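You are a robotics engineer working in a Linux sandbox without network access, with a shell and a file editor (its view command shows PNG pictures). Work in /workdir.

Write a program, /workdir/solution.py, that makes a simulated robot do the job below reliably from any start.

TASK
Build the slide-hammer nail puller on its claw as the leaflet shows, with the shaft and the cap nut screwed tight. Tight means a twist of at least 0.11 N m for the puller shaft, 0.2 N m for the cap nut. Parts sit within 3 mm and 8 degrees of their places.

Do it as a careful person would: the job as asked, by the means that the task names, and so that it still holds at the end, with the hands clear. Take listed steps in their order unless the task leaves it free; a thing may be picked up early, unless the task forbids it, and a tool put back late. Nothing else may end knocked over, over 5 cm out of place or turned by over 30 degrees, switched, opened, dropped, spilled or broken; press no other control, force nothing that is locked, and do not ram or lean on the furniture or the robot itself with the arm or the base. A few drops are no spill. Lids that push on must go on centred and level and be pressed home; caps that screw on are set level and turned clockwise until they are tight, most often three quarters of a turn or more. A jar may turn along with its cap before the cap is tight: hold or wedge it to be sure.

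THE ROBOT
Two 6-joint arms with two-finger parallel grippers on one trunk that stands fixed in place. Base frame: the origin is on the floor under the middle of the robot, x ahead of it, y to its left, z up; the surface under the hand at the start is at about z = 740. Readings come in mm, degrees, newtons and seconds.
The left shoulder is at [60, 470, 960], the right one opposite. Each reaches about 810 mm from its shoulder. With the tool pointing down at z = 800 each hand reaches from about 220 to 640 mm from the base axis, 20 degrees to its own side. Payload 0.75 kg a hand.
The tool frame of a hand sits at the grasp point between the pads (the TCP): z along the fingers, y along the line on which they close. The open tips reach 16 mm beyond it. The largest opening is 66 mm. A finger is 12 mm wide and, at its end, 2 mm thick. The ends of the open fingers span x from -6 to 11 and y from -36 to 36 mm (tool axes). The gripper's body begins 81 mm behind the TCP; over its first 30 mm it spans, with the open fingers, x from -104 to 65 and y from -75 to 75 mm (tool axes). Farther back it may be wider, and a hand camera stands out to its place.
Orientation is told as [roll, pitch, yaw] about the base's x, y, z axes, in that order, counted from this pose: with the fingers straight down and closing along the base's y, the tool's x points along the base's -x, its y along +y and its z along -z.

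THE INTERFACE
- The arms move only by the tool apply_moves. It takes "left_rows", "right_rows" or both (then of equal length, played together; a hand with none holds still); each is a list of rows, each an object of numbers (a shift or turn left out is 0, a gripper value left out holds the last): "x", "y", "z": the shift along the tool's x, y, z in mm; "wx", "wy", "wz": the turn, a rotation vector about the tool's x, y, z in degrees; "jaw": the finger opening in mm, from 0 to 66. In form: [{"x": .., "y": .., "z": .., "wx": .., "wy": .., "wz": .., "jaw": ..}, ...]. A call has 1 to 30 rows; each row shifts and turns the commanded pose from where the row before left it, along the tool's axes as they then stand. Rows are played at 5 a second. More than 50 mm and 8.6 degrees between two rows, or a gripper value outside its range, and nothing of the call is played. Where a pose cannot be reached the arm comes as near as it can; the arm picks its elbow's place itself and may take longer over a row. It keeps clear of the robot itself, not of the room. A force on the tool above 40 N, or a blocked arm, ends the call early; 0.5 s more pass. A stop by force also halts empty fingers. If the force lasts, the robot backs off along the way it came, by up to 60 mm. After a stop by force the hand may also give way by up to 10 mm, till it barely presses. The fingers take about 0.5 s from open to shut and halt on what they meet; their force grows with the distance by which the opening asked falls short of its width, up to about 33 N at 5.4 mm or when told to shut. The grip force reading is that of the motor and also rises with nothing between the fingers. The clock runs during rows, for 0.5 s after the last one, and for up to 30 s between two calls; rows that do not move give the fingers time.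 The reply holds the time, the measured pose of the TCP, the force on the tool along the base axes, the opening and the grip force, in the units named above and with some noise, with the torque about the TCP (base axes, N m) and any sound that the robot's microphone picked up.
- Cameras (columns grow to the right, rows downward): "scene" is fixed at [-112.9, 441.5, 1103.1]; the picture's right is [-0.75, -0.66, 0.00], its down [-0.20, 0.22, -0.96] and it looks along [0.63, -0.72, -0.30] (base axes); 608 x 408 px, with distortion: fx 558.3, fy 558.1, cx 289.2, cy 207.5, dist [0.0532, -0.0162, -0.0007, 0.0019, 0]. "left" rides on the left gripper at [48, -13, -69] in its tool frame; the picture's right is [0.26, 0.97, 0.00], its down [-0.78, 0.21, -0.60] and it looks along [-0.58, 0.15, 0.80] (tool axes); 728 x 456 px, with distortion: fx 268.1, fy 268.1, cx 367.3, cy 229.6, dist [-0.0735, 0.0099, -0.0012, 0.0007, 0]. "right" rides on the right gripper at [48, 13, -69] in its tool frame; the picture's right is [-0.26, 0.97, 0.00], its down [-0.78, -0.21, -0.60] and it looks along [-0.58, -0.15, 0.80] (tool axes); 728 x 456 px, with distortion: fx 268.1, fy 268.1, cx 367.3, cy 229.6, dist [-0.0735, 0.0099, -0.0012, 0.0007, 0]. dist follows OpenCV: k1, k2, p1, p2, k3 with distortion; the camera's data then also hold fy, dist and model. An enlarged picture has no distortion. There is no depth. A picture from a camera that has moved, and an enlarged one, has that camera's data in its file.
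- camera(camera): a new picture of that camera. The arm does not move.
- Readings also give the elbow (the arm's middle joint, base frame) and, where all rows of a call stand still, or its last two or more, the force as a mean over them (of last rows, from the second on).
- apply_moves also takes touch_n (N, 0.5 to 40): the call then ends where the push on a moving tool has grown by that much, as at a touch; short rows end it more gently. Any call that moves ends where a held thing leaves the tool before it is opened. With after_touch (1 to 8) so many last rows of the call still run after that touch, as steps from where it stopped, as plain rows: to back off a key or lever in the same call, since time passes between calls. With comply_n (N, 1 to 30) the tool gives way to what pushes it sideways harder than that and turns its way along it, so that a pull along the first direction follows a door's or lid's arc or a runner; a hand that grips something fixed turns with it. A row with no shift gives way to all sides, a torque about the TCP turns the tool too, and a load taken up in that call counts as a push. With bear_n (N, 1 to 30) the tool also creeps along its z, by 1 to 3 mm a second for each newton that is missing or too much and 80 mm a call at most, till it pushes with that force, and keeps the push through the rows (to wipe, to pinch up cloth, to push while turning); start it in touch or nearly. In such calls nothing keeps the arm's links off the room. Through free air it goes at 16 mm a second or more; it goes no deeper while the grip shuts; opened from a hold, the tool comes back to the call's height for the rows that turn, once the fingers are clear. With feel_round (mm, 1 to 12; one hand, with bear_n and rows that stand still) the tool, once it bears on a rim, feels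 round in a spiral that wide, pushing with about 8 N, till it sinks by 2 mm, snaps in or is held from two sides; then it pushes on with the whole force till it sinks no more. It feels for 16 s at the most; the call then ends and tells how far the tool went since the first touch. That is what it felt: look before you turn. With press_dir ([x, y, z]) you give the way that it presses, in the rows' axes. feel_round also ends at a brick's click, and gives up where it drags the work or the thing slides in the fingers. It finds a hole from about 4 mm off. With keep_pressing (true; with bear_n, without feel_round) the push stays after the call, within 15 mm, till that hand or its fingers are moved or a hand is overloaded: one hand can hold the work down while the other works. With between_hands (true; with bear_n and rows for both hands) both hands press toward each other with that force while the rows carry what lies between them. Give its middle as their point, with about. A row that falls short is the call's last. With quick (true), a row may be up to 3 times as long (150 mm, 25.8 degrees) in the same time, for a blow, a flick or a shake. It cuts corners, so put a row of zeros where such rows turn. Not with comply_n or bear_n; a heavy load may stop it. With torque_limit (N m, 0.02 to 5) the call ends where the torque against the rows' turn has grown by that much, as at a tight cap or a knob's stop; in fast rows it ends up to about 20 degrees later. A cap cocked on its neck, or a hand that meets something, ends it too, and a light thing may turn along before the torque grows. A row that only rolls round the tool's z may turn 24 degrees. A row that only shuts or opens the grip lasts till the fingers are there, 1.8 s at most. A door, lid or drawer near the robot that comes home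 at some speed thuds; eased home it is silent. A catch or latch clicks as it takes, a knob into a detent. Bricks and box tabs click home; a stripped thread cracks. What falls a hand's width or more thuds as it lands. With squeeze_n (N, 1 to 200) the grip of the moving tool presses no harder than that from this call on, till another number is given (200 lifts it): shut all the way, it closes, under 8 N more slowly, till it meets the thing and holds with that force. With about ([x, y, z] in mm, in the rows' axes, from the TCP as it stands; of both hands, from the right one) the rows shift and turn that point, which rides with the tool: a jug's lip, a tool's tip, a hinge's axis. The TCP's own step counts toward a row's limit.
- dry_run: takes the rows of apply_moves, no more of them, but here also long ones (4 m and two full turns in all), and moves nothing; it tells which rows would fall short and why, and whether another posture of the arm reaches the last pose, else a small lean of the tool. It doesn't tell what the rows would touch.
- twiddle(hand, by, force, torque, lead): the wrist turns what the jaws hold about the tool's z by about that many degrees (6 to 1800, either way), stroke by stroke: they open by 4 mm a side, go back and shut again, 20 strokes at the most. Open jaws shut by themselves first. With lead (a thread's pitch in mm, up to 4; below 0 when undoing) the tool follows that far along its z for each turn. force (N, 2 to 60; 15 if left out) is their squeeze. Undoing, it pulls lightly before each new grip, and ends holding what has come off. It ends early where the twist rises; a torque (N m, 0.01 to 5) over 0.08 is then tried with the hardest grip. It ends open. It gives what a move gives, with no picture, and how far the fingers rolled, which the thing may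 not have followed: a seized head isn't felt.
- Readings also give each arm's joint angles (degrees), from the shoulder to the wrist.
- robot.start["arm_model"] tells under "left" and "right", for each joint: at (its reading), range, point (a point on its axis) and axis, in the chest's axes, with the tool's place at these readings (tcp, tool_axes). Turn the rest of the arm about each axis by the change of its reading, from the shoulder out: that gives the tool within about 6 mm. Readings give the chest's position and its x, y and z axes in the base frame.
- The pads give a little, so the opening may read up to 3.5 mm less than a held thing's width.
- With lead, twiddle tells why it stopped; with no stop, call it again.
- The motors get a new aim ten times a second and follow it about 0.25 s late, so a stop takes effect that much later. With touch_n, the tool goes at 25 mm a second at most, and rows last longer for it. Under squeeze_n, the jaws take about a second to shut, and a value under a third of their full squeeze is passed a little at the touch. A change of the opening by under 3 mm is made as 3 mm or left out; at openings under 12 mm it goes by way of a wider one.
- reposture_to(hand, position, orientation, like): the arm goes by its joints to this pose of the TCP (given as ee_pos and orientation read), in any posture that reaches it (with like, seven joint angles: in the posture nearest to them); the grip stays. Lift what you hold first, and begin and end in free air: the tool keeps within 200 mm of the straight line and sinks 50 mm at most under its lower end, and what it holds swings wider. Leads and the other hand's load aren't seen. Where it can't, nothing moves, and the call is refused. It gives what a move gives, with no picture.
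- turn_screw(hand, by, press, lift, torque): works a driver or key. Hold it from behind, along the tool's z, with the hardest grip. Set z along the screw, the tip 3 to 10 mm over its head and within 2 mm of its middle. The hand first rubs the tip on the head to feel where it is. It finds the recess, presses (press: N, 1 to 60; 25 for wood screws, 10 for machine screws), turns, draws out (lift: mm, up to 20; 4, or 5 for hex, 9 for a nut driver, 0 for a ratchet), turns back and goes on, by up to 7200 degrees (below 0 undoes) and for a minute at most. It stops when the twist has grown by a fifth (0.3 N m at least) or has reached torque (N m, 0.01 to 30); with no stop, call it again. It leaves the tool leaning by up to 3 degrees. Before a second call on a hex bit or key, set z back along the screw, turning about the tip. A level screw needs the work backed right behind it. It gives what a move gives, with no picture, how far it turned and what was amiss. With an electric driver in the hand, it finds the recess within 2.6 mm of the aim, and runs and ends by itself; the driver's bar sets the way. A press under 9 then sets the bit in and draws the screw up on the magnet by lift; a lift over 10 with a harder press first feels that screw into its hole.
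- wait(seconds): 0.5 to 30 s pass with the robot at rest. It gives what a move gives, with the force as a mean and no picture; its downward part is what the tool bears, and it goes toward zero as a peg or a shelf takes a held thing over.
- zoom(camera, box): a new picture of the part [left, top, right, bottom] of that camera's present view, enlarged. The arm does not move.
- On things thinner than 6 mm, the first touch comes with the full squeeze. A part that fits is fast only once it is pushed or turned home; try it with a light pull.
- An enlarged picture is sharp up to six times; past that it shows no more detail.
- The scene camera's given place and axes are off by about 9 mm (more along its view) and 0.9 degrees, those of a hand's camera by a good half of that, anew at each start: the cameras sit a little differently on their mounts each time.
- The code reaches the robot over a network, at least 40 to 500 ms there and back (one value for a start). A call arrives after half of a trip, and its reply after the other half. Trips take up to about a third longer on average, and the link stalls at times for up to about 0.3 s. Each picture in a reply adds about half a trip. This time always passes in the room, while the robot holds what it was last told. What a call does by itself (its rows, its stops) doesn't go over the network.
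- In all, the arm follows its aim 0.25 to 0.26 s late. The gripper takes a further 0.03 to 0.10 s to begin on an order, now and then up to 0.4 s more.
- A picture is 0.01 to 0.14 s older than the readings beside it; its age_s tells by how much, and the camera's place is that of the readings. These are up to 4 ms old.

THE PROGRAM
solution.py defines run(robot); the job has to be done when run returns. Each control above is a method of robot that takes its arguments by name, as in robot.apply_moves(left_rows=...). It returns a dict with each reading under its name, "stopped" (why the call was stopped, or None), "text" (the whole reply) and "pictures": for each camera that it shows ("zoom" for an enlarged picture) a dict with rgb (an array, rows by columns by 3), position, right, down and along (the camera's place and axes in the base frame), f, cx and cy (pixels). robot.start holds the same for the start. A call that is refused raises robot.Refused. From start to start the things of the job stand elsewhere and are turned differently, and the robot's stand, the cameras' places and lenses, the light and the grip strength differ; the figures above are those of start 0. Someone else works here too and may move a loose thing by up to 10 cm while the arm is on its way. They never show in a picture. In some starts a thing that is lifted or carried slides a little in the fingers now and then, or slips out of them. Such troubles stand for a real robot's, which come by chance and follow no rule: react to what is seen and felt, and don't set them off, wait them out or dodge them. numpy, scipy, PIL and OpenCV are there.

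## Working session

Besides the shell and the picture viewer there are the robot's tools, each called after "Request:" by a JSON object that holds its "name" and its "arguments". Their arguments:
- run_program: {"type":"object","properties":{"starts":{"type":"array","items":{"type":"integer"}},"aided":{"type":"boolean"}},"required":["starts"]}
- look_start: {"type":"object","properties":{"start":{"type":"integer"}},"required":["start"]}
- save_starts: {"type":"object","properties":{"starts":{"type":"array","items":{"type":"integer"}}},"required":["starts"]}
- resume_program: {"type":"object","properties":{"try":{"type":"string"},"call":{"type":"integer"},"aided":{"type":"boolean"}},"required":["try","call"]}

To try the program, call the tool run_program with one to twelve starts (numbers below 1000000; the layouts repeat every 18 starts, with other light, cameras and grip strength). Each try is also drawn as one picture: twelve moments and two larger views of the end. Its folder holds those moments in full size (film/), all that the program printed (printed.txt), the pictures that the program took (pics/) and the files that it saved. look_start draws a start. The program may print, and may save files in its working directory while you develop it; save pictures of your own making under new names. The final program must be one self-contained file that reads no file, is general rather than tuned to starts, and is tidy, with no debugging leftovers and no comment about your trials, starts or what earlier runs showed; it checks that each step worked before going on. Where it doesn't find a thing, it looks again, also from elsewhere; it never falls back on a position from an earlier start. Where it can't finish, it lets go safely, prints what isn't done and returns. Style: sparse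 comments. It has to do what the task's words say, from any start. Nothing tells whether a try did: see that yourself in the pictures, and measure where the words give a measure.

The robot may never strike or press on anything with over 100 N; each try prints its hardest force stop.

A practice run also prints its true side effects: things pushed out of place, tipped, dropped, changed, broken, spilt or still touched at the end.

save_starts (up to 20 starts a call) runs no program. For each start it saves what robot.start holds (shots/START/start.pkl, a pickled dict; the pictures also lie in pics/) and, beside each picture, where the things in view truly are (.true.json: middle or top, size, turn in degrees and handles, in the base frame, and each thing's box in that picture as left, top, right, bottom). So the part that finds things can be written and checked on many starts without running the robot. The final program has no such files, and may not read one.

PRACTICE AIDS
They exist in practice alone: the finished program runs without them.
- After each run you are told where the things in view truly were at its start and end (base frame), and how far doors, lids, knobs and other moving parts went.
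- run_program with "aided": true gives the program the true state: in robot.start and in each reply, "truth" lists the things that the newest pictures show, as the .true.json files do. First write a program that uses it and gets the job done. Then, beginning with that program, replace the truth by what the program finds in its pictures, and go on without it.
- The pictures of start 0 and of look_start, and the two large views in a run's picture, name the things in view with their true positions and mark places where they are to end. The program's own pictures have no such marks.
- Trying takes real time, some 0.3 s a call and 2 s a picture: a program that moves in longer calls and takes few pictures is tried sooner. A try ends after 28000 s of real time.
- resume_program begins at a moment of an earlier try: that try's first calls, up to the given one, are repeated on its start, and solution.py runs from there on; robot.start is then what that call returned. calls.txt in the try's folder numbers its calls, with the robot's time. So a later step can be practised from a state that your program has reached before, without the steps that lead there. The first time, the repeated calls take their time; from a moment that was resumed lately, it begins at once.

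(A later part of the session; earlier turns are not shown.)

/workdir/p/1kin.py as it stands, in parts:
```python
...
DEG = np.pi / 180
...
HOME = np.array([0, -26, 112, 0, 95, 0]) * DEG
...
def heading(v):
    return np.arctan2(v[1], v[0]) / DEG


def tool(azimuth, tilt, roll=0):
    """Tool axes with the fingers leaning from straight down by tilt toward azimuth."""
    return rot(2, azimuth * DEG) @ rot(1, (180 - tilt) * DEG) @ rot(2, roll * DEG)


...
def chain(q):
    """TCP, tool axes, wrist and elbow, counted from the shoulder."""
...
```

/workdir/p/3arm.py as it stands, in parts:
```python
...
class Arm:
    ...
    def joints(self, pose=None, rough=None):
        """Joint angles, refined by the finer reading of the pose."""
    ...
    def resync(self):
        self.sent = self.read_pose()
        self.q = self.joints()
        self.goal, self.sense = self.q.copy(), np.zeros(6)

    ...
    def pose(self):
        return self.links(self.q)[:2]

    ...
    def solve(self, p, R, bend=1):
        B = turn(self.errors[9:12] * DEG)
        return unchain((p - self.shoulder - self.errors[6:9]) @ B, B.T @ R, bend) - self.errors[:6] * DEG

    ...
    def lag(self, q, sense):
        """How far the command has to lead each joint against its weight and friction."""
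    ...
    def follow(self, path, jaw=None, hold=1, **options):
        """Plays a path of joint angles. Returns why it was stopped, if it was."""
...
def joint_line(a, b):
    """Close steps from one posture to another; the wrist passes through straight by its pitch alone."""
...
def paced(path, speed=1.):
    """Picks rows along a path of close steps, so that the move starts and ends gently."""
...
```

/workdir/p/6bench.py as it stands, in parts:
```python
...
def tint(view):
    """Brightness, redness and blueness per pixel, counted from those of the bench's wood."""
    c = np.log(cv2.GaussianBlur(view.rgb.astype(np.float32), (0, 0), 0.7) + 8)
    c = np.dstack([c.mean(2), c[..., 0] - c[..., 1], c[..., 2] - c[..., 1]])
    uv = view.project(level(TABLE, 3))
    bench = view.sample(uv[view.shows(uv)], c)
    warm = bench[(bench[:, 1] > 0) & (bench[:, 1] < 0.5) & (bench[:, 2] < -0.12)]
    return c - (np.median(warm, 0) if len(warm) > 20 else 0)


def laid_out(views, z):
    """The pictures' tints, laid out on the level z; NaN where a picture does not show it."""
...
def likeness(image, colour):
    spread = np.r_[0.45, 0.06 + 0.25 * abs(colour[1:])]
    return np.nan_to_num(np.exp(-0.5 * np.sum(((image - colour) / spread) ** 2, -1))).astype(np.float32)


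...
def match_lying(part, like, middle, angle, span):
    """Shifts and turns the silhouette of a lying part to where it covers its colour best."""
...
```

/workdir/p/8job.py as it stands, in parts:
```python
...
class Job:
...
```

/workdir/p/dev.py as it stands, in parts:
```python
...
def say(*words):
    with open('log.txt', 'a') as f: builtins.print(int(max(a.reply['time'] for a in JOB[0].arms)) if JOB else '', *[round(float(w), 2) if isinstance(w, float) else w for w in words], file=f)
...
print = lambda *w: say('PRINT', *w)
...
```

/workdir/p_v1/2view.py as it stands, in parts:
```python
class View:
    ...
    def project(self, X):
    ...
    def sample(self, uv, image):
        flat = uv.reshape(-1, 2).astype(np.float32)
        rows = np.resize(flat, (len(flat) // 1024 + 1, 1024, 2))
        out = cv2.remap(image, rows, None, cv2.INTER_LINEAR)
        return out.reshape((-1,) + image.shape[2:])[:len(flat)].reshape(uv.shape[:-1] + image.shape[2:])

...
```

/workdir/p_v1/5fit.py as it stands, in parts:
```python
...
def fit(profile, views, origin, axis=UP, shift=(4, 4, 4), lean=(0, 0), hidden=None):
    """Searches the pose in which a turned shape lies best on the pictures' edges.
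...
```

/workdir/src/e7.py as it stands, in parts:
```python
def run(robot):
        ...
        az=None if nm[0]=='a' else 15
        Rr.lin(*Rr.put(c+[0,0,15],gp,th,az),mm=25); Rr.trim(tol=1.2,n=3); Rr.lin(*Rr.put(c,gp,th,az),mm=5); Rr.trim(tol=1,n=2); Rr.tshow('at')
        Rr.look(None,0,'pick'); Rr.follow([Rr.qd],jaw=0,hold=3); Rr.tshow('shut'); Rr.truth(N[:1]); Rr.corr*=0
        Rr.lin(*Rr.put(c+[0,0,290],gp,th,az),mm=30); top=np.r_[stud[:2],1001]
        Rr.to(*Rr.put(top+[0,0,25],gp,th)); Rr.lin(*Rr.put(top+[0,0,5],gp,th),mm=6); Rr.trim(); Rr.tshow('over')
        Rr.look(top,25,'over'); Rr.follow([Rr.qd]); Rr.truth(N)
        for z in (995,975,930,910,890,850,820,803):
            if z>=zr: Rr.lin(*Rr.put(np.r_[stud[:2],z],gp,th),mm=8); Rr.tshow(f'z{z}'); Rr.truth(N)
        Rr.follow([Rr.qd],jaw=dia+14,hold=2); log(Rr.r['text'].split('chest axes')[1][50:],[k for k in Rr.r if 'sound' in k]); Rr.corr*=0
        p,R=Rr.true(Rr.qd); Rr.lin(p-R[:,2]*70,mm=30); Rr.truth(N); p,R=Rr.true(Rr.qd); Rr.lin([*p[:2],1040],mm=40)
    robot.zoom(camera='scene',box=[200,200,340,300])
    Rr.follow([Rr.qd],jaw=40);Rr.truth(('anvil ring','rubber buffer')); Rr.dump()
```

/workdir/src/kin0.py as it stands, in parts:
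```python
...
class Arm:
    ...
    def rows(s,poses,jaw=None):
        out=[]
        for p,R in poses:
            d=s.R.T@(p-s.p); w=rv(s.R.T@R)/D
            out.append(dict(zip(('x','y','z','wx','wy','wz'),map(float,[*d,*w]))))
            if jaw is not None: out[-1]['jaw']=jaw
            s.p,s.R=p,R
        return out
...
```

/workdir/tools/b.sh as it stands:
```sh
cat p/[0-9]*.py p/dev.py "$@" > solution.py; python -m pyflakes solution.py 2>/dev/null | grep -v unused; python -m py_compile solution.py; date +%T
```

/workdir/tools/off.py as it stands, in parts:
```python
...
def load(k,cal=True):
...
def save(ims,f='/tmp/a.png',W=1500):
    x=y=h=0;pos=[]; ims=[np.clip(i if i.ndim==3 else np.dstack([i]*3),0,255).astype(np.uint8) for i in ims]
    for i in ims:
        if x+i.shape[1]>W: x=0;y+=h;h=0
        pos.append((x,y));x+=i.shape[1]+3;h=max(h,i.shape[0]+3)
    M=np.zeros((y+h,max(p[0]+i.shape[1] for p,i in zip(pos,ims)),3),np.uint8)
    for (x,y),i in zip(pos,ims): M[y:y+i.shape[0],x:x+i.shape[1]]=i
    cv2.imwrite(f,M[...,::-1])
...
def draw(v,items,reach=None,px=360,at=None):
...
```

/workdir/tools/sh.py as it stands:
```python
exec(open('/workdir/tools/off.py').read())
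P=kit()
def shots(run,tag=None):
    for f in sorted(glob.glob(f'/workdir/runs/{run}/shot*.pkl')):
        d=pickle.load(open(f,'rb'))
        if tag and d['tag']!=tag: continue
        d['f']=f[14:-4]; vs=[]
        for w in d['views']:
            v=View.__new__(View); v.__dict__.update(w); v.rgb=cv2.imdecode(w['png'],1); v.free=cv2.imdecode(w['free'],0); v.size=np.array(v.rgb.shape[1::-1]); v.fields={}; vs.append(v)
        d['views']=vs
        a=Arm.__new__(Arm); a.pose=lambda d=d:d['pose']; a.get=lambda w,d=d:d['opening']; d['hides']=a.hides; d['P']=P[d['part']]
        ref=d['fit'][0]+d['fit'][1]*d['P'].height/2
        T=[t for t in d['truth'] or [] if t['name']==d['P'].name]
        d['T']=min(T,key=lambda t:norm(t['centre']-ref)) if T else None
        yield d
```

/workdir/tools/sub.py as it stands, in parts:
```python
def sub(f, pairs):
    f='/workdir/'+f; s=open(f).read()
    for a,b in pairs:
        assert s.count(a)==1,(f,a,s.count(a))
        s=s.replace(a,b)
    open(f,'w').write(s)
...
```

View /tmp/a.png

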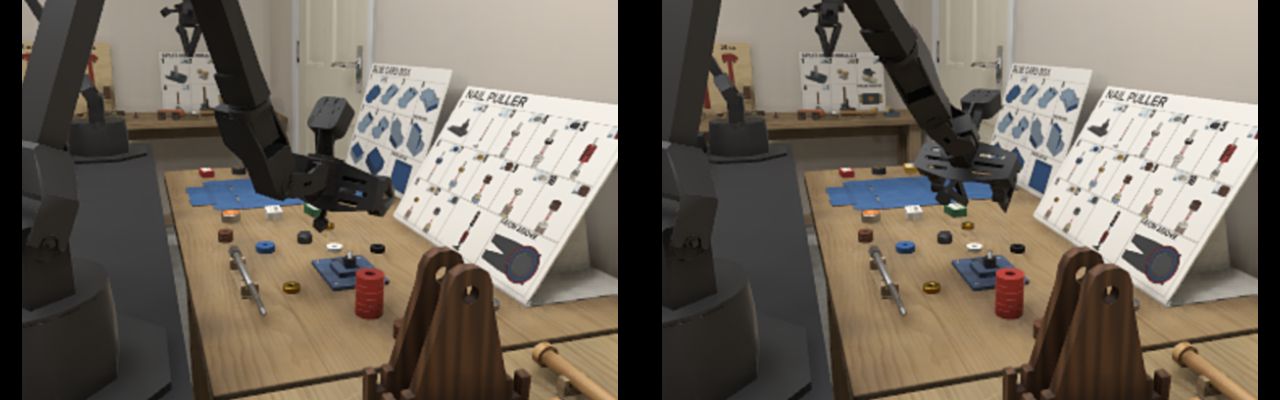

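```bash
cd /workdir; cat > /tmp/e1.py <<'E'

def run(robot):
    job = Job(robot); JOB.append(job)
    L, Rr = job.arms
    def go(arm, q, speed=1.):
        q = np.array(q) * DEG
        path = paced(joint_line(arm.goal, q), speed)
        arm.follow(path)
        off = (arm.q - q) / DEG
        if abs(off).max() > 5:
            say(arm.name, 'to', q / DEG, 'off', off, len(path))
            say(arm.reply['text'].split('chest axes')[-1][:600])
            arm.resync()
    go(L, HOME / DEG); go(Rr, HOME / DEG)
    r = robot.apply_moves(right_rows=[dict(x=-40)] * 12); Rr.reply = r; say(r['text'].split('chest axes')[-1], list(r))
    Rr.resync(); go(Rr, HOME / DEG)
    def dry(arm, rows):
        r = robot.dry_run(**{arm.name + '_rows': rows}); say(arm.pose()[0], rows[0], r['text'][:330])
    go(Rr, Rr.solve(np.array([100., -100, 950]), tool(0, 0)) / DEG)
    dry(Rr, [dict(z=6)] * 30)
    go(Rr, Rr.solve(np.array([250., -100, 950]), tool(90, 0)) / DEG)
    go(Rr, Rr.solve(np.array([250., -100, 830]), tool(90, 0)) / DEG)
    dry(Rr, [dict(y=-5)] * 30); dry(Rr, [dict(y=5)] * 30)
    go(Rr, Rr.solve(np.array([250., -100, 950]), tool(90, 0)) / DEG)
    go(Rr, Rr.solve(np.array([290., -100, 940]), tool(0, 90)) / DEG)
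    dry(Rr, [dict(x=5)] * 30)
    go(Rr, HOME / DEG)
    rng = np.random.default_rng(1)
    for k in range(14):
        a = np.r_[rng.uniform(10, 60), rng.uniform(0, 12), rng.uniform(100, 130), rng.uniform(-90, 90), 0, rng.uniform(-90, 90)]
        s = np.sign(Rr.goal[4]); a[4] = 13 * s
        go(Rr, a); a[4] *= -1; t = Rr.reply['time']
        q = a * DEG + Rr.lag(a * DEG, np.zeros(6))
        p, R = chain(q)[:2]
        try:
            Rr.reply = robot.reposture_to(hand='right', position=(p + Rr.shoulder).tolist(), orientation=Rotation.from_matrix(R @ np.diag([-1., 1, -1])).as_euler('xyz', degrees=True).tolist(), like=np.insert(q / DEG * Rr.sign, 2, 0).tolist())
            Rr.q = Rr.joints(); Rr.goal = a * DEG; Rr.sent = p + Rr.shoulder, R
            o1 = Rr.q / DEG - a; dt = Rr.reply['time'] - t
            if k == 0: say(Rr.reply['text'].split('chest axes')[-1])
            Rr.follow([Rr.goal])
            say('flip', a, dt, o1, Rr.q / DEG - a, Rr.reply['stopped'])
        except robot.Refused as e: say('refused', a, e)
    say('END')
E
sh tools/b.sh /tmp/e1.py
```

```text
09:25:07
```

Request:
{"name": "run_program", "arguments": {"starts": [20]}}

```text
start 20: the program ran to its end; ended at 117 s after 57 calls; force stops 0; side effects: none; picture: runs/022_start20/film.png
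truly, at the start (base frame, mm): anvil ring middle [595.0, -302.0, 744.0], turned 131.0 degrees; rubber buffer middle [534.0, -66.0, 745.0], turned 124.0 degrees; sliding weight middle [430.0, -274.0, 769.0], turned -27.0 degrees; stop collar middle [346.0, -9.0, 746.0], turned 52.0 degrees; brass ferrule middle [491.0, 76.0, 744.0], turned -45.0 degrees; leather grip middle [287.0, 61.0, 749.0], turned -130.0 degrees; white spacer middle [463.0, -40.0, 744.0], turned 89.0 degrees; leather grip middle [447.0, -344.0, 749.0], turned 138.0 degrees; brass ferrule middle [348.0, -178.0, 744.0], turned 115.0 degrees; puller shaft middle [286.0, -161.0, 760.0], turned 180.0 degrees; cap nut middle [425.0, 14.0, 750.0], turned -114.0 degrees; tote end middle [410.0, -477.0, 827.0], turned -90.0 degrees; tote end middle [410.0, -519.0, 827.0], turned -90.0 degrees; wax middle [315.0, 175.0, 749.0], turned -78.0 degrees; cross divider middle [410.0, -561.0, 770.0], turned -90.0 degrees; pins middle [405.0, 175.0, 749.0], turned -95.0 degrees
truly, at the end (base frame, mm): anvil ring middle [595.0, -302.0, 744.0], turned 131.0 degrees; rubber buffer middle [534.0, -66.0, 745.0], turned 124.0 degrees; sliding weight middle [430.0, -274.0, 769.0], turned -27.0 degrees; stop collar middle [346.0, -9.0, 746.0], turned 52.0 degrees; brass ferrule middle [491.0, 76.0, 744.0], turned -45.0 degrees; leather grip middle [287.0, 61.0, 749.0], turned -130.0 degrees; white spacer middle [463.0, -40.0, 744.0], turned 89.0 degrees; leather grip middle [447.0, -344.0, 749.0], turned 138.0 degrees; brass ferrule middle [348.0, -178.0, 744.0], turned 115.0 degrees; puller shaft middle [286.0, -161.0, 760.0], turned 180.0 degrees; cap nut middle [425.0, 14.0, 750.0], turned -114.0 degrees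; puller claw middle [450.0, -131.0, 765.0], turned -90.0 degrees; tote end middle [410.0, -477.0, 827.0], turned -90.0 degrees; nail puller leaflet middle [738.0, -109.0, 873.0], turned -90.0 degrees; tote end middle [410.0, -519.0, 827.0], turned -90.0 degrees; blue card box left front ear middle [324.0, 491.0, 741.0], turned to -0.0 degrees (shut 90.0, open 0.0)
truly, parts that move: blue card box left front ear turns from 90 (shut) to 0 (open) degrees: -0 at the start, -0 to -0 on the way, -0 at the end; blue card box inner wall turns from 90 (shut) to 0 (open) degrees: 0 at the start, 0 to 0 on the way, 0 at the end; blue card box wall top turns from 90 (shut) to 0 (open) degrees: -0 at the start, -0 to -0 on the way, -0 at the end; blue card box front wall turns from 90 (shut) to 0 (open) degrees: -0 at the start, -0 to -0 on the way, -0 at the end; blue card box left side turns from 90 (shut) to 0 (open) degrees: 0 at the start, 0 to 0 on the way, 0 at the end
```

```bash
cd /workdir; cat runs/022_start20/log.txt | sed 's/  */ /g' | cut -c1-700
```

```text
7 : [[1.0, 0.0, 0.0], [0.0, 1.0, 0.0], [0.0, 0.0, 1.0]] ['stopped', 'text', 'time', 'left_ee_pos', 'left_orientation', 'left_wrist_force', 'left_wrist_torque', 'left_opening', 'left_grasp_force', 'left_joint angles', 'left_elbow', 'right_ee_pos', 'right_orientation', 'right_wrist_force', 'right_wrist_torque', 'right_opening', 'right_grasp_force', 'right_joint angles', 'right_elbow', 'right hand out of reach, approached as far as the arm can', "right joints allow a turn about the tool's z of", 'chest position', 'chest axes', 'pictures']
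14 [104.6 -98. 940.2] {'z': 6} right hand would fall short: row 17, 18, 19, 20, 21, 22, 23, 24, 25, 26, 27, 28, 29, 30 (row 17: the arm would meet the robot's body; short by 6.0 mm and 0.0 degrees; no clear posture reaches the last pose from here)
19 [ 253.7 -100.6 823.3] {'y': -5} every row is in reach
19 [ 253.7 -100.6 823.3] {'y': 5} right hand would fall short: row 8, 9, 10, 11, 12, 13, 14, 15, 16, 17, 18, 19, 20, 21, 22, 23, 24, 25, 26, 27, 28, 29, 30 (row 8: the arm would meet the robot's body; short by 5.0 mm and 0.0 degrees; no clear posture reaches the last pose from here)
26 [294.9 -99. 933.7] {'x': 5} right hand would fall short: row 13, 14, 15, 16, 17, 18, 19, 20, 21, 22, 23, 24, 25, 26, 27, 28, 29, 30 (row 13: the arm would meet the robot's body; short by 5.0 mm and 0.0 degrees; no clear posture reaches the last pose from here)
36 : [[1.0, 0.0, 0.0], [0.0, 1.0, 0.0], [0.0, 0.0, 1.0]]
37 flip [ 35.6 11.4 104.3 80.8 -13. -33.9] 1.3 [ 0.2 1. 0.1 1. 0.1 -0.6] [ 0.2 1. 0.1 0.9 -0. -0.8] None
44 flip [ 31.2 9.9 112.3 8.9 13. -85. ] 1.3 [ 0.2 0.9 0.5 0.1 -0.2 -0.3] [ 0.1 0.9 0.5 -0.9 0.1 0.1] None
49 flip [ 47.7 6.5 109.9 51.9 -13. -35.4] 1.2 [-0. 1. 0.4 0. 0.1 0.1] [ 0.1 1. 0.4 1.4 -0.5 -0.6] None
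55 flip [ 32.7 1.6 112.1 -53.4 13. -42.8] 1.3 [ 0.1 1. 0.5 -0.2 -0.6 0.2] [ 0.1 0.9 0.5 -0.1 -0.3 -0.4] None
66 flip [ 47.5 3.4 114.6 86.5 -13. 83.1] 1.3 [-0. 0.9 0.7 -0. 0.3 0.1] [ 0. 1. 0.7 0.2 -0.4 0.3] None
73 flip [ 46.2 6.5 108.3 -61.1 13. 84.6] 1.3 [-0.1 0.8 0.7 1.9 -0.3 -1.7] [-0.1 0.8 0.7 0.5 -0.2 -0.5] None
79 flip [ 35.8 1.4 118.7 49.8 -13. 20.3] 1.3 [ 0.2 0.9 0.5 0.9 0.6 -0.7] [ 0. 0.9 0.6 0.2 0.2 -0.2] None
86 flip [ 55.9 0.5 115.9 -7.3 13. -78.8] 1.3 [ 0.1 0.9 0.7 -2.1 -0.1 2.2] [ 0. 0.8 0.7 0.6 -0.1 -1.3] None
93 flip [ 42.1 10.2 117.8 -43.2 -13. 61.2] 1.3 [-0.1 0.9 0.6 1.4 0.2 -1.4] [-0.1 0.9 0.6 0.8 0.1 -0.6] None
97 flip [ 35.5 6.1 122.6 -63.4 13. 57.5] 1.2 [-0.1 0.8 0.4 -0. -0.6 0.1] [-0.1 0.8 0.5 0. -0.2 -0.1] None
102 flip [ 44.2 9.4 105.7 54.4 -13. -55.6] 1.3 [ 0.1 0.7 0.7 0.8 0.3 -0.5] [ 0.1 0.8 0.7 -0.2 -0. 0.3] None
108 flip [ 14.1 10.3 125.8 67.8 13. -5.1] 1.4 [-0.1 1.2 0.2 -0.7 -0.3 0.5] [-0. 1.2 0.6 0.4 -0.4 0.1] None
112 flip [ 23.7 0.1 119.4 39.6 -13. 60.4] 1.3 [ 0.1 0.8 0.8 -0.4 0.2 0.4] [ 0.1 0.8 0.6 1. 0.1 -0.7] None
117 flip [ 24.1 2.6 119.2 54.9 13. 83.5] 1.3 [ 0. 0.8 0.7 0.8 -0.5 -0.9] [ 0. 1. 0.5 0.6 -0. -0.3] None
117 END
```

```bash
cd /workdir; cat > /tmp/v.py <<'E'
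exec(open('/workdir/tools/sh.py').read())
ims=[]
for run in ('019_start35','019_start22','019_start20','019_start33'):
    for d in shots(run,'confirm'):
        if d['part']==0:
            v=d['views'][0]; print(run,d['fit'][2], d['fit'][0], d['T']['centre'], v.p)
            ims.append(draw(v,[(d['P'].profile,d['fit'][0],d['fit'][1])])); 
            t=tint(v); uv=v.project(d['fit'][0]+np.linspace(30,220,8)[:,None]*d['fit'][1]); print(v.sample(uv,t.astype(np.float32)).round(2).T.tolist()); break
save(ims)
E
python /tmp/v.py; python - <<'E'
import pickle,glob
print([ (pickle.load(open(f'/workdir/shots/{k}/start.pkl','rb'))['chest position']) for k in range(0,18,3)])
E
```

```text
019_start35 0.06480211166917921 [290.  -42.5 760. ] [286.0, -161.0, 760.0] [303.4 -96.3 902.8]
[[1.350000023841858, 1.1799999475479126, 0.9800000190734863, 0.7200000286102295, 0.5699999928474426, 0.9900000095367432, 1.0399999618530273, 0.9399999976158142], [-0.11999999731779099, -0.11999999731779099, -0.10999999940395355, -0.07999999821186066, -0.05999999865889549, -0.10000000149011612, -0.10000000149011612, -0.09000000357627869], [0.14000000059604645, 0.14000000059604645, 0.10999999940395355, 0.07999999821186066, 0.07000000029802322, 0.10999999940395355, 0.11999999731779099, 0.10999999940395355]]
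019_start22 0.06935937984583526 [283.5   0.6 760. ] [286.0, -111.0, 760.0] [298.  -56.5 891. ]
[[1.5700000524520874, 1.2999999523162842, 1.1200000047683716, 0.9200000166893005, 0.7699999809265137, 1.1200000047683716, 1.1299999952316284, 1.159999966621399], [-0.15000000596046448, -0.14000000059604645, -0.10999999940395355, -0.09000000357627869, -0.07000000029802322, -0.10999999940395355, -0.10999999940395355, -0.11999999731779099], [0.2199999988079071, 0.20000000298023224, 0.18000000715255737, 0.15000000596046448, 0.12999999523162842, 0.18000000715255737, 0.18000000715255737, 0.17000000178813934]]
019_start20 0.45543894239198973 [288.3 -43.5 760. ] [286.0, -161.0, 760.0] [ 301.8 -108.1  893.9]
[[0.6299999952316284, 0.5, 0.30000001192092896, 0.10000000149011612, -0.05999999865889549, 0.25, 0.20000000298023224, 0.23000000417232513], [-0.14000000059604645, -0.14000000059604645, -0.12999999523162842, -0.10999999940395355, -0.07999999821186066, -0.11999999731779099, -0.11999999731779099, -0.10999999940395355], [0.25, 0.2199999988079071, 0.2199999988079071, 0.1899999976158142, 0.1599999964237213, 0.20000000298023224, 0.1899999976158142, 0.20000000298023224]]
019_start33 0.49179437897307515 [387.6 105.4 760. ] [386.0, -11.0, 760.0] [401.4  44.8 891.2]
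[[0.6499999761581421, 0.4699999988079071, 0.17000000178813934, 0.05999999865889549, -0.09000000357627869, 0.4000000059604645, 0.3199999928474426, 0.30000001192092896], [-0.15000000596046448, -0.14000000059604645, -0.14000000059604645, -0.10999999940395355, -0.09000000357627869, -0.14000000059604645, -0.12999999523162842, -0.12999999523162842], [0.25, 0.23999999463558197, 0.20999999344348907, 0.18000000715255737, 0.17000000178813934, 0.2199999988079071, 0.20999999344348907, 0.20000000298023224]]
[[-0.1, 0.1, 960.1], [0.1, 0.0, 960.2], [0.1, 0.1, 960.1], [-0.1, 0.1, 960.0], [0.0, 0.2, 960.1], [-0.0, -0.2, 960.1]]
```

View /tmp/a.png

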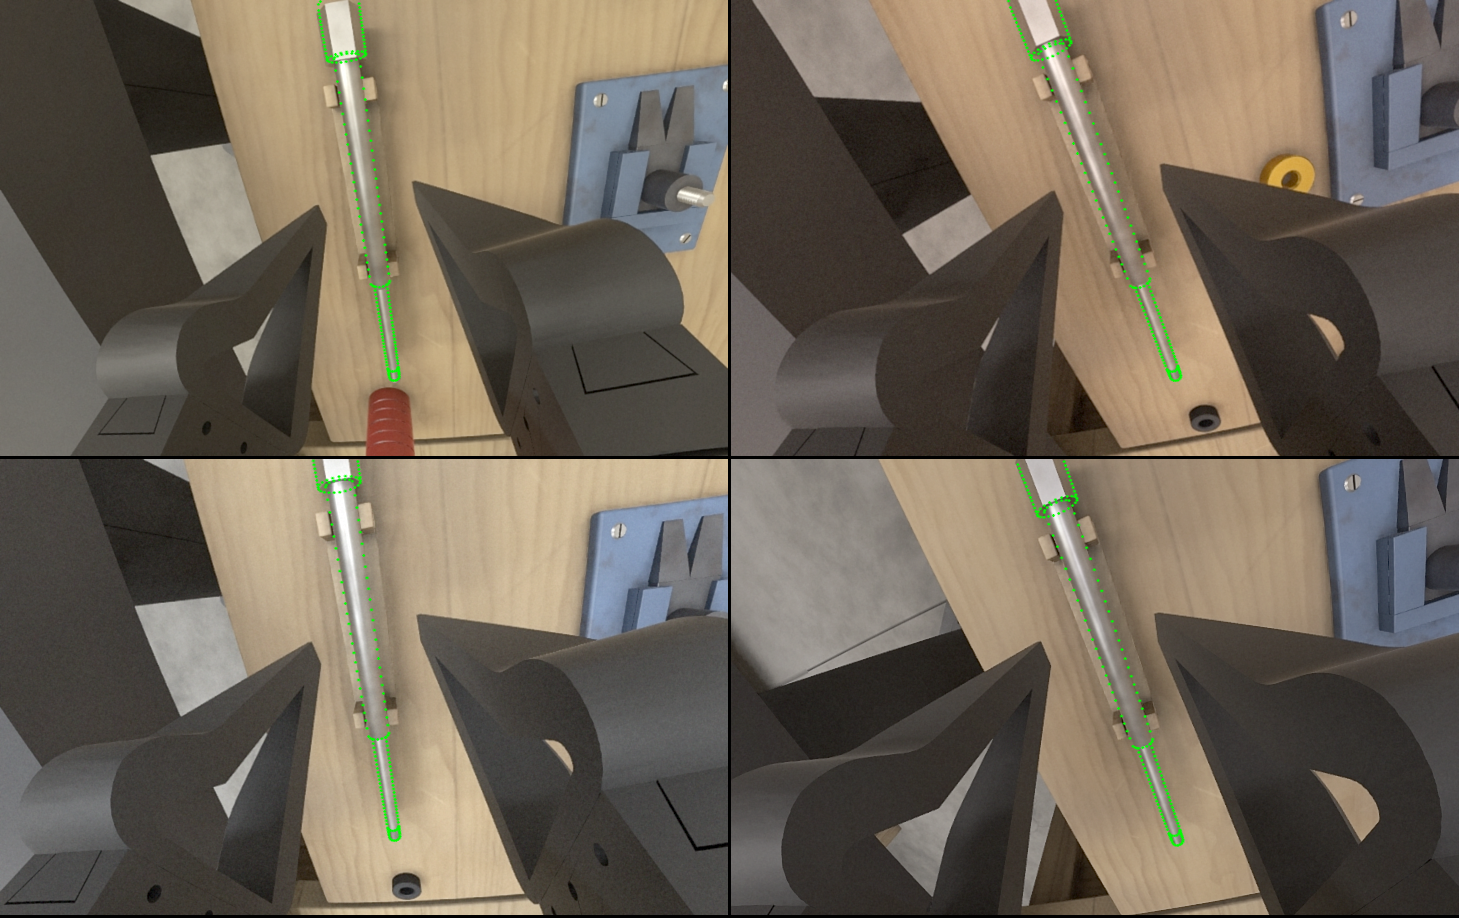

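```bash
cd /workdir; cat tools/sub.py; python - <<'E'
exec(open('tools/sub.py').read())
sub('p/6bench.py',[("""    return c - (np.median(warm, 0) if len(warm) > 20 else 0)""",
"""    return c - (np.median(warm[warm[:, 0] > np.percentile(warm[:, 0], 93) - 0.7], 0) if len(warm) > 20 else 0)""")])
E
cat > /tmp/v.py <<'E'
exec(open('/workdir/tools/sh.py').read())
rng=np.random.default_rng(0)
for k in (18,20,22,24,26,28,30,32,33,35):
    for d in shots(f'019_start{k}','confirm'):
        if d['part']==0:
            v=d['views'][0]; part=d['P']; part.origin,part.axis=d['guess']
            like = likeness(laid_out([v], part.middle()[2] + 2)[0], part.colour)
            share, middle, angle = match_lying(part, like, part.middle()[:2], heading(part.axis) * DEG, (3, 6, 2))
            out=[]
            for sh in ([0,0,0],[3,5,0],[-3,-5,0],[25,0,0],[0,40,0]):
                o,a,s=fit(part.profile,[v],part.origin+sh,part.axis,(6,0.5,8),(0,2),d['hides'])
                out.append((round(float(s),2),*(o+a*115.5-d['T']['centre'])[:2].round(1).tolist()))
            print(k,round(share,2),middle-d['T']['centre'][:2],out); break
E
python /tmp/v.py
```

```text
def sub(f, pairs):
    f='/workdir/'+f; s=open(f).read()
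    for a,b in pairs:
        assert s.count(a)==1,(f,a,s.count(a))
        s=s.replace(a,b)
    open(f,'w').write(s)
def between(f,a,b,new):
    f='/workdir/'+f; s=open(f).read(); assert s.count(a)==1,(a,s.count(a)); i=s.index(a); j=s.index(b,i); open(f,'w').write(s[:i]+new+s[j:])
18 0.47 [ 2. -2.] [(0.45, 4.3, 2.3), (0.44, 5.4, 2.8), (0.45, 4.3, 2.3), (0.19, 21.2, -8.6), (0.58, 1.5, 40.4)]
20 0.46 [1.6 2. ] [(0.52, 1.8, 1.5), (0.52, 1.8, 1.6), (0.52, 1.8, 1.5), (0.17, 20.8, -4.5), (0.45, 2.3, 45.8)]
22 0.48 [-4.1 -3.9] [(0.47, -4.0, -2.3), (0.47, -4.0, -2.3), (0.46, -4.1, -2.5), (0.14, 14.9, 0.3), (0.43, -2.9, 41.9)]
24 0.51 [ 4.  -3.7] [(0.4, 6.3, -0.6), (0.42, 6.6, -0.2), (0.41, 4.8, -3.2), (0.23, 22.5, -9.9), (0.42, 4.8, 43.6)]
26 0.47 [-4.   2.2] [(0.4, -3.8, 3.8), (0.4, -3.8, 3.8), (0.4, -3.8, 3.8), (0.16, 14.6, -4.0), (0.38, -3.6, 46.1)]
28 0.49 [2.4 6. ] [(0.48, 2.9, 5.4), (0.48, 2.9, 5.5), (0.48, 2.9, 5.4), (0.22, 21.0, -0.8), (0.46, 1.9, 52.7)]
30 0.5 [2.  3.6] [(0.49, 2.0, -0.8), (0.5, 2.0, -0.8), (0.5, 2.0, -0.8), (0.24, 19.8, 1.4), (0.45, 2.5, 36.9)]
32 0.48 [-0.6  3.9] [(0.46, 1.1, 4.5), (0.46, 1.2, 4.5), (0.46, 1.0, 1.7), (0.24, 18.5, 0.9), (0.46, -0.6, 43.1)]
33 0.5 [1.7 1. ] [(0.46, 1.8, 0.9), (0.46, 1.8, 0.9), (0.46, 1.8, 0.9), (0.18, 20.5, -0.8), (0.42, 2.0, 45.4)]
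35 0.51 [3.6 3. ] [(0.46, 4.0, 0.8), (0.47, 4.0, 0.8), (0.47, 4.0, 0.8), (0.15, 28.5, -5.0), (0.46, 4.1, 43.0)]
```

```bash
cd /workdir; grep -v ' way ' runs/019_start30/log.txt | sed 's/  */ /g' | cut -c1-200 | grep -B2 -A9 'no longer'; grep -v ' way ' runs/019_start26/log.txt | sed 's/  */ /g; s/cap nut right//; s/F \[.*(.cap nut.,//' | cut -c1-200 | tail -36
```

```text
699 sighted stop collar 0.61 0.16 1.06
709 confirm 18 brass ferrule share 0.08 moved [ 2.8 0.3 -0. ] lean [-0. -0. -0.]
709 PRINT Trying again: the brass ferrule is no longer where it was.
727 search 19 brass ferrule share 0 moved None lean [0. 0. 0.]
727 spots [('brass f', [434.0, 172.0], 0.78)]
737 resting [0.54, 0.49, 0.18, 0.18, 0.19, 0.19, 0.21, 0.17, 0.23, 0.18, 0.21, 0.2, 0.22, 0.21]
745 resting 20 brass ferrule share 0.54 moved None lean [ 0. 0. -0.]
749 confirm 21 brass ferrule share 0.6 moved [-0.6 -0.3 0.2] lean [ 0. 0. -0.]
756 picked brass ferrule left F [-2.9 2.1 2.6] T [0.02, 0.09, 0.04] o 24.6 [('brass fer', [431.0, 174.0, 745.0], -82.0, 0, [740.0, 749.0])]
758 mount brass ferrule left 312.0 [ -0. -0. -15.] 1 33.3
771 post 0.46 [ 5.3 4.5 -1.6] [ 4.6 6.5 228.6]
774 align 22 brass ferrule share 0.54 moved [ 0.6 -1.3 0.5] lean [-0.4 -0.6 -0. ]
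1121 stroke [5, 1, 4, 1, 1, -1, 3, 5, 4, 6] [-0.4 -0.8 -1. ] [-0. -0.7 -1.1]   [500.0, -150.0, 1006.0], 164.0, 0, [996.0, 1016.0])]
1138 stroke [5, 1, 4, 1, -1, -4, 0, 7, 9, 6] [-0.4 -0.4 -1.9] [-0.1 -0.9 -2.5]   [499.0, -150.0, 1005.0], 31.0, 0, [995.0, 1015.0])]
1156 stroke [11, 3, 1, 2, -4, -2, 1, 5, 7, 7] [-0.3 -0.5 -3.5] [-0.2 -0.8 -3.8]   [499.0, -150.0, 1005.0], -106.0, 0, [995.0, 1015.0])]
1173 stroke [6, -3, 2, -3, -4, -3, 2, 3, 5, 6] [-0.1 0.2 -3.8] [ 0.3 -1. -3.9]   [499.0, -150.0, 1004.0], 120.0, 0, [994.0, 1014.0])]
1190 stroke [3, -1, -1, 2, 0, 3, 4, 4, 6, 6] [ 0.1 0.4 -4.5] [ 0.3 -0.7 -4.5]   [499.0, -150.0, 1004.0], -16.0, 0, [994.0, 1014.0])]
1207 stroke [7, 1, 6, 2, -3, 0, 1, 4, 4, 4] [-0.2 0.3 -4.1] [ 0.5 -1.3 -4.5]   [499.0, -150.0, 1003.0], -150.0, 0, [993.0, 1013.0])]
1224 stroke [6, 3, 1, -1, -1, 0, -2, -2, 3, 11] [-0.1 -0.2 -5. ] [ 0.1 -0.6 -5.2]   [500.0, -150.0, 1003.0], 74.0, 0, [993.0, 1013.0])]
1241 stroke [7, -2, 3, -2, -7, -2, -2, 6, 3, 3] [-0. 1. -4.9] [ 1.7 -1.2 -5.3]   [500.0, -150.0, 1002.0], -61.0, 0, [992.0, 1013.0])]
1258 stroke [8, 1, 2, 4, -1, -1, 0, 2, 4, 4] [-0.1 0.6 -5.9] [ 1.1 -1.1 -6.5]   [500.0, -150.0, 1002.0], 163.0, 0, [992.0, 1012.0])]
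1275 stroke [7, -2, 1, -1, -6, -4, 2, 4, 6, 8] [ 0.1 0.7 -6.7] [ 1.4 -0.9 -6.9]   [500.0, -150.0, 1002.0], 29.0, 0, [992.0, 1012.0])]
1292 stroke [10, -4, 0, -1, -6, -4, 1, -1, 8, 6] [ 0.3 0.8 -6. ] [ 1.4 -1.1 -6.4]   [500.0, -150.0, 1001.0], -107.0, 0, [991.0, 1011.0])]
1308 stroke [11, 11, 11, 8, 11, 16, 22, 21, 19] [-0.2 1.3 -6.4] [ 5.6 -4.3 -6.7]   [496.0, -151.0, 1001.0], -177.0, 1, [991.0, 1011.0])]
1324 stroke [7, 5, 12, 8, 11, 20, 25, 20, 21] [ 0.1 1.8 -6. ] [ 7.9 -5.2 -4.5]   [495.0, -151.0, 1001.0], -180.0, 1, [991.0, 1011.0])]
1339 stroke [3, 1, 14, 11, 8, 17, 23, 19] [ 0.3 2.9 -7. ] [ 6.2 -2.6 -5. ]   [495.0, -151.0, 1001.0], 179.0, 1, [991.0, 1011.0])]
1354 stroke [3, 9, 30, -3, 0, 16, 21, 16, 18] [ 0.1 2.7 -6. ] [ 7.8 -5.2 -4.7]   [495.0, -151.0, 1001.0], 176.0, 1, [991.0, 1011.0])]
1369 stroke [5, 16, 17, -6, 3, 7, 12, 15] [ 0.3 3. -6.2] [ 6.3 -2.5 -4.7]   [495.0, -151.0, 1001.0], 175.0, 1, [990.0, 1011.0])]
1384 stroke [19, 14, 13, -8, -1, 5, 15, 17] [ 0.4 3. -7.4] [ 6.4 -2.6 -5.8]   [495.0, -151.0, 1001.0], 175.0, 1, [990.0, 1011.0])]
1399 stroke [22, 15, 8, -3, -7, 5, 13, 15] [ 0.6 3.1 -6.7] [ 6.7 -2.4 -5.2]   [495.0, -151.0, 1001.0], 174.0, 1, [990.0, 1011.0])]
1411 stroke [14, 20, 16, -5, 2, 9] [ 1. 3.1 -6.4] [ 4.3 1.8 -5.2]   [494.0, -152.0, 1001.0], 173.0, 1, [990.0, 1011.0])]
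1417 seated 43 cap nut share 0.52 moved [ 2. 2.4 -1.8] lean [ 0. 0. -0.]
1417 sighted cap nut 0.52 0.42 -1.8
1417 PRINT Trying again: the cap nut does not get tight.
1429 seated 44 cap nut share 0.4 moved [ 1.9 -1.1 -2.6] lean [ 0. 0. -0.]
1429 sighted cap nut 0.4 0.3 -2.6
1436 reach  1 48 101.35 -33.65 [ 0.3 1.8 -2.2]
1448 friction [ 4. 4. 4. 3. 3. 6. 6. 7. 11. 11.]
1462 stroke [33, 12, 6, 9, -3, 17, 13, 33, 22] [-0.1 3. 1.8] [ 8.1 -4.9 3. ]   [495.0, -150.0, 1001.0], 172.0, 1, [991.0, 1011.0])]
1478 stroke [24, 15, 11, -6, -9, 10, 22, 25, 18] [0.1 3.9 0.6] [ 8.3 -5. 1.7]   [495.0, -150.0, 1001.0], 171.0, 1, [991.0, 1011.0])]
1493 stroke [20, 19, 15, 8, 1, 8, 20, 26, 16] [-0.1 4.2 0. ] [ 8.3 -4.8 1.2]   [496.0, -150.0, 1001.0], 171.0, 1, [991.0, 1011.0])]
1508 stroke [24, 6, 9, 10, 7, 18, 20, 26] [0. 4.1 0.1] [ 6.5 -1.1 0.8]   [495.0, -151.0, 1001.0], 168.0, 1, [991.0, 1011.0])]
1515 stroke [25] [-0.1 4.2 -0.6] [-0.5 5.2 -0.5]   [501.0, -150.0, 1001.0], 167.0, 0, [991.0, 1011.0])]
1521 seated 45 cap nut share 0.51 moved [-0.2 3.7 1.5] lean [ 0. -0. 0.]
1521 sighted cap nut 0.51 0.46 -1.13
1521 PRINT The nail puller is built, with the shaft and the cap nut tight.
1524 FINAL [('anvi', 500, -151, 796, 0), ('rubb', 500, -150, 806, 0), ('slid', 500, -150, 840, 0), ('pull', 500, -150, 886, 0), ('stop', 500, -150, 921, 0), ('bras', 500, -150, 931, 0), ('leat', 500, 
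1524 END
```

```bash
cd /workdir; python - <<'E'
import pickle
d=pickle.load(open('runs/019_start26/shot45.pkl','rb'))
for t in d['truth']:
    if t['name'] in('cap nut','puller shaft','puller claw'): print(t)
E
for k in 18 24 26 30 33; do echo == $k; grep -v ' way ' runs/019_start$k/log.txt | sed 's/  */ /g; s/F \[.*(.\(cap nut\|puller sh\).,//; s/+0j//g; s/np.complex128//g; s/\.0\([],]\)/\1/g' > /tmp/l; grep -E 'threaded.*cap|started cap|reach cap' /tmp/l | cut -c1-150;  grep 'stroke.*cap' /tmp/l | cut -c1-170 | awk '{a[NR]=$0} END{for(i=(NR>17?14:NR-3);i<=(NR>17?16:NR);i++)print a[i]}'; done
```

```text
{'name': 'puller shaft', 'centre': [500.0, -150.0, 886.0], 'size': [17.0, 20.0, 231.0], 'yaw': 32.0, 'tilt': 0, 'foot_top_z': [770.0, 1001.0]}
{'name': 'cap nut', 'centre': [500.0, -150.0, 1001.0], 'size': [28.0, 28.0, 20.0], 'yaw': 167.0, 'tilt': 0, 'foot_top_z': [991.0, 1011.0]}
{'name': 'puller claw', 'centre': [500.0, -131.0, 765.0], 'size': [66.0, 32.0, 34.0], 'yaw': -91.0, 'tilt': 0, 'foot_top_z': [748.0, 782.0]}
== 18
1401 threaded [ -0.4 2.7 229.7] cap nut right  [449, -148, 1010], 145, 9, [998, 1023])]
1413 started cap nut right  [448, -148, 1010], 91, 8, [998, 1022])]
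1425 reach cap nut right 1 48 104.07 -30.93 [ 0.6 -3.2 0.1]
1712 stroke [5, 5, -2, 2, 5, 5, 1, 5, 8, 6] [-0.7 -4.1 -6.1] [-0.5 -3.1 -6.3] cap nut right  [450, -152, 1002], 2, 0, [992, 1012])]
1732 stroke [6, 2, 0, -1, 1, 1, 3, 12, 8, 6] [-0.1 -4.7 -6.2] [-1. -2.3 -6.4] cap nut right  [450, -152, 1001], -133, 0, [991, 1011])]
1751 stroke [7, 8, 1, 3, -1, 3, 3, 11, 18, 19] [ 0. -5.7 -7.6] [-0.9 -1.9 -7.6] cap nut right  [451, -152, 1001], 93, 0, [991, 1011])]
1762 stroke [25, 33] [ 0.7 -5.3 -6.6] [-0.6 -4.9 -7. ] cap nut right  [449, -150, 1001], 66, 0, [991, 1011])]
== 24
1233 threaded [ 0.5 1. 230.8] cap nut right  [450, -100, 1009], -170, 7, [996, 1021])]
1245 started cap nut right  [450, -99, 1009], 145, 7, [996, 1021])]
1257 reach cap nut right 1 48 112.91 -27.09 [-1.9 -1.7 -4.3]
1543 stroke [4, -2, 3, 3, -4, 3, -3, 6, 7, 5] [-3.1 -2.5 -6. ] [-3.1 -1.2 -6.3] cap nut right  [448, -102, 1002], 139, 1, [992, 1012])]
1564 stroke [5, 3, 1, 3, 0, 3, 3, 8, 7, 7] [-2.4 -2.8 -5.9] [-3.2 -1.8 -6.6] cap nut right  [448, -102, 1002], -2, 1, [991, 1012])]
1585 stroke [3, 1, 3, 4, 1, 1, 3, 6, 5, 7] [-2.5 -2.9 -6.8] [-4.1 -1.2 -7.1] cap nut right  [448, -102, 1001], -140, 1, [991, 1011])]
1606 stroke [3, -7, 8, 13, 12, 22, 31, 19, 36, 39] [-2.6 -3.6 -6.3] [-5. -0.3 -6.5] cap nut right  [450, -102, 1001], 120, 1, [991, 1011])]
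== 26
1006 threaded [ -0.6 1.6 228.5] cap nut right  [501, -150, 1008], -152, 0, [998, 1018])]
1017 started cap nut right  [500, -150, 1008], 119, 0, [998, 1018])]
1025 reach cap nut right 1 48 101.57 -33.43 [-1.1 0.8 2.3]
1436 reach cap nut right 1 48 101.35 -33.65 [ 0.3 1.8 -2.2]
1275 stroke [7, -2, 1, -1, -6, -4, 2, 4, 6, 8] [ 0.1 0.7 -6.7] [ 1.4 -0.9 -6.9] cap nut right  [500, -150, 1002], 29, 0, [992, 1012])]
1292 stroke [10, -4, 0, -1, -6, -4, 1, -1, 8, 6] [ 0.3 0.8 -6. ] [ 1.4 -1.1 -6.4] cap nut right  [500, -150, 1001], -107, 0, [991, 1011])]
1308 stroke [11, 11, 11, 8, 11, 16, 22, 21, 19] [-0.2 1.3 -6.4] [ 5.6 -4.3 -6.7] cap nut right  [496, -151, 1001], -177, 1, [991, 1011])]
== 30
1044 threaded [ 0.3 2.8 231.4] cap nut right  [451, -99, 1008], -9, 0, [998, 1018])]
1059 threaded [ 0.8 2.6 230.7] cap nut right  [451, -99, 1008], -7, 0, [998, 1019])]
1070 started cap nut right  [450, -99, 1008], -71, 0, [998, 1018])]
1082 reach cap nut right 1 48 108.25 -26.75 [-2.9 -1. -5.1]
1364 stroke [2, 0, 3, 1, 0, 3, 0, 3, 2, 4] [-5. 3. -5.6] [ 1.1 -2.9 -5.4] cap nut right  [447, -100, 1002], -163, 1, [991, 1012])]
1382 stroke [12, 0, 1, 3, 2, 6, 6, 6, -1] [-5. 3.2 -6.9] [ 1.2 -2.7 -6.6] cap nut right  [445, -101, 1001], 75, 1, [991, 1012])]
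1399 stroke [9, 6, 10, 11, 5, 18, 23, 24] [-4.9 3.4 -6.2] [ 1.9 -1.7 -6.8] cap nut right  [444, -102, 1001], -25, 1, [990, 1011])]
1407 stroke [26] [-5.3 3.5 -6.3] [-3.9 4.3 -6.8] cap nut right  [447, -101, 1001], -32, 1, [991, 1011])]
== 33
1142 threaded [ -0.5 -0.6 228.6] cap nut left  [550, -1, 1008], 159, 0, [998, 1018])]
1151 started cap nut left  [551, 0, 1008], 134, 0, [998, 1018])]
1161 reach cap nut left -1 90 6.46 -98.54 [-0.1 -2.5 -4.4]
1366 stroke [4, 2, 5, -1, -8, -1, 0, -1] [ 5.4 -1.7 -3.7] [-0.8 -7.6 -4.6] cap nut left  [552, -2, 1004], -130, 1, [993, 1014])]
1381 stroke [2, 2, 1, -2, 1, 3, -2, -2] [ 5.6 -1.3 -3.9] [-0.9 -7.6 -4.9] cap nut left  [552, -1, 1003], 123, 0, [993, 1013])]
1395 stroke [7, 3, 7, -3, -3, -1, 3] [ 5.6 -1.1 -4.6] [-0.2 -7.3 -5.6] cap nut left  [551, -1, 1003], 30, 0, [993, 1013])]
```

```bash
cd /workdir; for k in 18 24 26 30 32 33; do echo == $k; grep -v ' way ' runs/019_start$k/log.txt | sed 's/  */ /g; s/F \[.*(.\(cap nut\|puller sh\).,//; s/+0j//g; s/np.complex128//g; s/\.0\([],]\)/\1/g; s/puller shaft//' > /tmp/l; awk '/^[0-9]+ reach/{n++} n==1&&/stroke/{last=$0} n==2&&/reach/{print last} n==2&&/reach|stroke|friction/{print} /anvil/&&n>=2{exit}' /tmp/l | sed 's/[()]//g; s/j,//g' | cut -c1-260; done; python - <<'E'
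import pickle,glob
for k in (18,24,26,30,33):
    out=[]
    for f in sorted(glob.glob(f'runs/019_start{k}/shot*.pkl')):
        d=pickle.load(open(f,'rb'))
        y=[(t['yaw']) for t in d['truth'] if t['name']=='puller shaft' and t['tilt']<5]
        if y and (not out or out[-1][1]!=y[0]): out.append((d['part'],y[0]))
    print(k,out)
E
```

```text
== 18
405 stroke [-1, 3, 3, 12, 13] [ 0. 1.1 -4.7] [ 2.1 -0.3 -6. ]  right  [450, -150, 886], 34, 0, [770, 1001]]
499 reach  right 1 50 149.29 49.29 [-2.9 -4.2 2. ]
521 friction [10. 10. 8. 8. 9. 9. 9. 8. 8. 8. 6. 6. 5. 3. 3. 6. 6. 4. 2. 4.]
532 stroke [-8+17.9 -4+17.3 7+16.6 10+16.6 18+16.6 19+16.6j] [-1.2 -0.2 3. ] [-1.7 2.7 3.1]  right  [448, -151, 886], 32, 1, [770, 1001]]
== 24
474 stroke [13, 11] [ 0.6 0.8 -4.7] [ 1.1 2. -5. ]  right  [451, -99, 886], 43, 1, [770, 1001]]
508 reach  right 1 50 137.81 47.81 [ 0.8 -0.7 1.3]
530 friction [11. 9. 6. 6. 5. 3. 3. 6. 6. 4. 4. 5. 5. 4. 4. 3. 3. 3.]
538 stroke [12+16.8 20+16.8 31+16.8j] [ 2.8 -1.6 3. ] [ 1.9 -1.6 2.9]  right  [450, -98, 886], 34, 0, [770, 1001]]
== 26
424 stroke [-3, 1, 4, 9, 11] [-0.7 -1.7 -4.8] [-1.8 0.2 -6.6]  right  [500, -151, 886], 46, 0, [770, 1001]]
436 reach  right 1 50 31.38 -58.62 [ 0.4 -3.4 -1. ]
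452 friction [-3. -2. -3. -2. 1. 1. 2. 2. 3. 2. 4. 3. 6. 7. 7. 6. 6. 6.]
459 stroke [1+18.2 -5+17.2 20+16.8 21+16.8j] [-3.5 -1. -1.9] [-4.5 0.4 -1.8]  right  [500, -149, 886], 42, 0, [770, 1001]]
== 30
366 stroke [3, 7, 9, 15] [-1.5 1.8 -4.1] [-1.1 1.1 -5.1]  right  [449, -100, 886], 34, 0, [770, 1001]]
379 reach  right 1 50 33.09 -51.91 [ 0.6 -2.1 -2.2]
396 friction [ 3. 3. 3. 3. 4. 4. 3. 1. 0. 0. 1. 7. 9. 11. 13. 13. 13.]
403 stroke [17+19.1 23+19.1j] [-2.2 0. -1. ] [-2.3 0.1 -0.9]  right  [449, -100, 886], 28, 0, [770, 1001]]
== 32
365 stroke [2, 5, 11, 7, 17, 10] [-0.4 2.2 -4.1] [ 2.5 -1.2 -5.4]  right  [451, -100, 886], 36, 0, [770, 1001]]
398 reach  right 1 50 138.67 48.67 [ 1.6 -0.8 0.9]
413 friction [11. 6. 6. 4. 5. 4. 5. 8. 8. 9. 8. 7. 5. 7. 6. 6. 5. 5.]
420 stroke [-9+17.4 8+16.9 17+16.8 29+16.8j] [ 2.8 -1. 2.4] [0.9 0.6 1.9]  right  [450, -96, 886], 29, 0, [770, 1001]]
== 33
522 stroke [13, 8] [ 3.7 0.8 -4.9] [ 2.3 -2.6 -5.4]  left  [548, 0, 886], 49, 1, [770, 1001]]
539 reach  right -1 64 83.77 3.77 [ 1.5 -0. 2.9]
554 friction [ 5. 5. 3. 3. 2. 2. -3. -3. -3. 0. 0. 5. 2. 2. 2. 1.]
560 stroke [14+16.8 19+16.8 21+16.8j] [-0.6 2.6 0.6] [0.1 3.1 0.2]  right  [550, 0, 886], 41, 0, [770, 1001]]
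18 [(0, 31.0), (0, 25.0), (0, 34.0), (0, 32.0), (10, 24.0)]
24 [(0, 40.0), (0, 37.0), (0, 31.0), (0, 37.0), (0, 31.0), (0, 33.0), (1, 34.0), (2, 35.0), (5, 34.0), (10, 30.0)]
26 [(0, 27.0), (0, 33.0), (0, 27.0), (0, 32.0), (0, 27.0), (0, 33.0), (0, 42.0), (2, 43.0), (10, 32.0)]
30 [(0, 29.0), (0, 23.0), (0, 28.0), (10, 32.0), (10, 22.0)]
33 [(0, 35.0), (0, 41.0), (0, 36.0), (0, 35.0), (0, 41.0), (0, 35.0), (0, 41.0), (1, 42.0), (10, 40.0)]
```

```bash
cd /workdir; cat > /tmp/v.py <<'E'
import re,numpy as np,sys
D=np.pi/180
for k in (18,24,26,30):
    out=[]
    for l in open(f'runs/019_start{k}/log.txt'):
        m=re.match(r'\d+ reach cap nut \w+ -?1 (\d+) (\S+) (\S+)',l)
        if m: tilt,a,b=map(float,m.groups())
        m=re.match(r'\d+ stroke \[(.*?)\].*cap nut.*T (\[.*?\])',l)
        if m:
            n=len(m[1].split(',')); N=int((a-b)/14+1.9)-1; az=(a+(b-a)*n/N)*D; T=np.array(eval(m[2]))
            z=np.array([np.sin(tilt*D)*np.cos(az),np.sin(tilt*D)*np.sin(az),-np.cos(tilt*D)])
            out.append((int(m[1].split(',')[-1]),round(float(-T@z/np.cos(tilt*D)*100))))
    print(k,out[8:])
E
python /tmp/v.py
```

```text
18 [(8, 26), (3, -14), (8, 1), (7, 12), (7, -8), (6, 5), (6, 3), (19, 2), (33, 2)]
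24 [(6, -8), (9, -6), (10, 5), (5, -7), (5, -10), (7, -6), (7, -17), (39, 25)]
26 [(6, -9), (4, 15), (11, 11), (3, -7), (4, 8), (8, 13), (6, 3), (19, 13), (21, 26), (19, 18), (18, 23), (15, 16), (17, 15), (15, 14), (9, -3), (22, 33), (18, 33), (16, 28), (26, 29), (25, 33)]
30 [(-3, -7), (-1, -14), (-1, -18), (2, -5), (3, 13), (4, 5), (-1, -16), (24, 15), (26, 34)]
```

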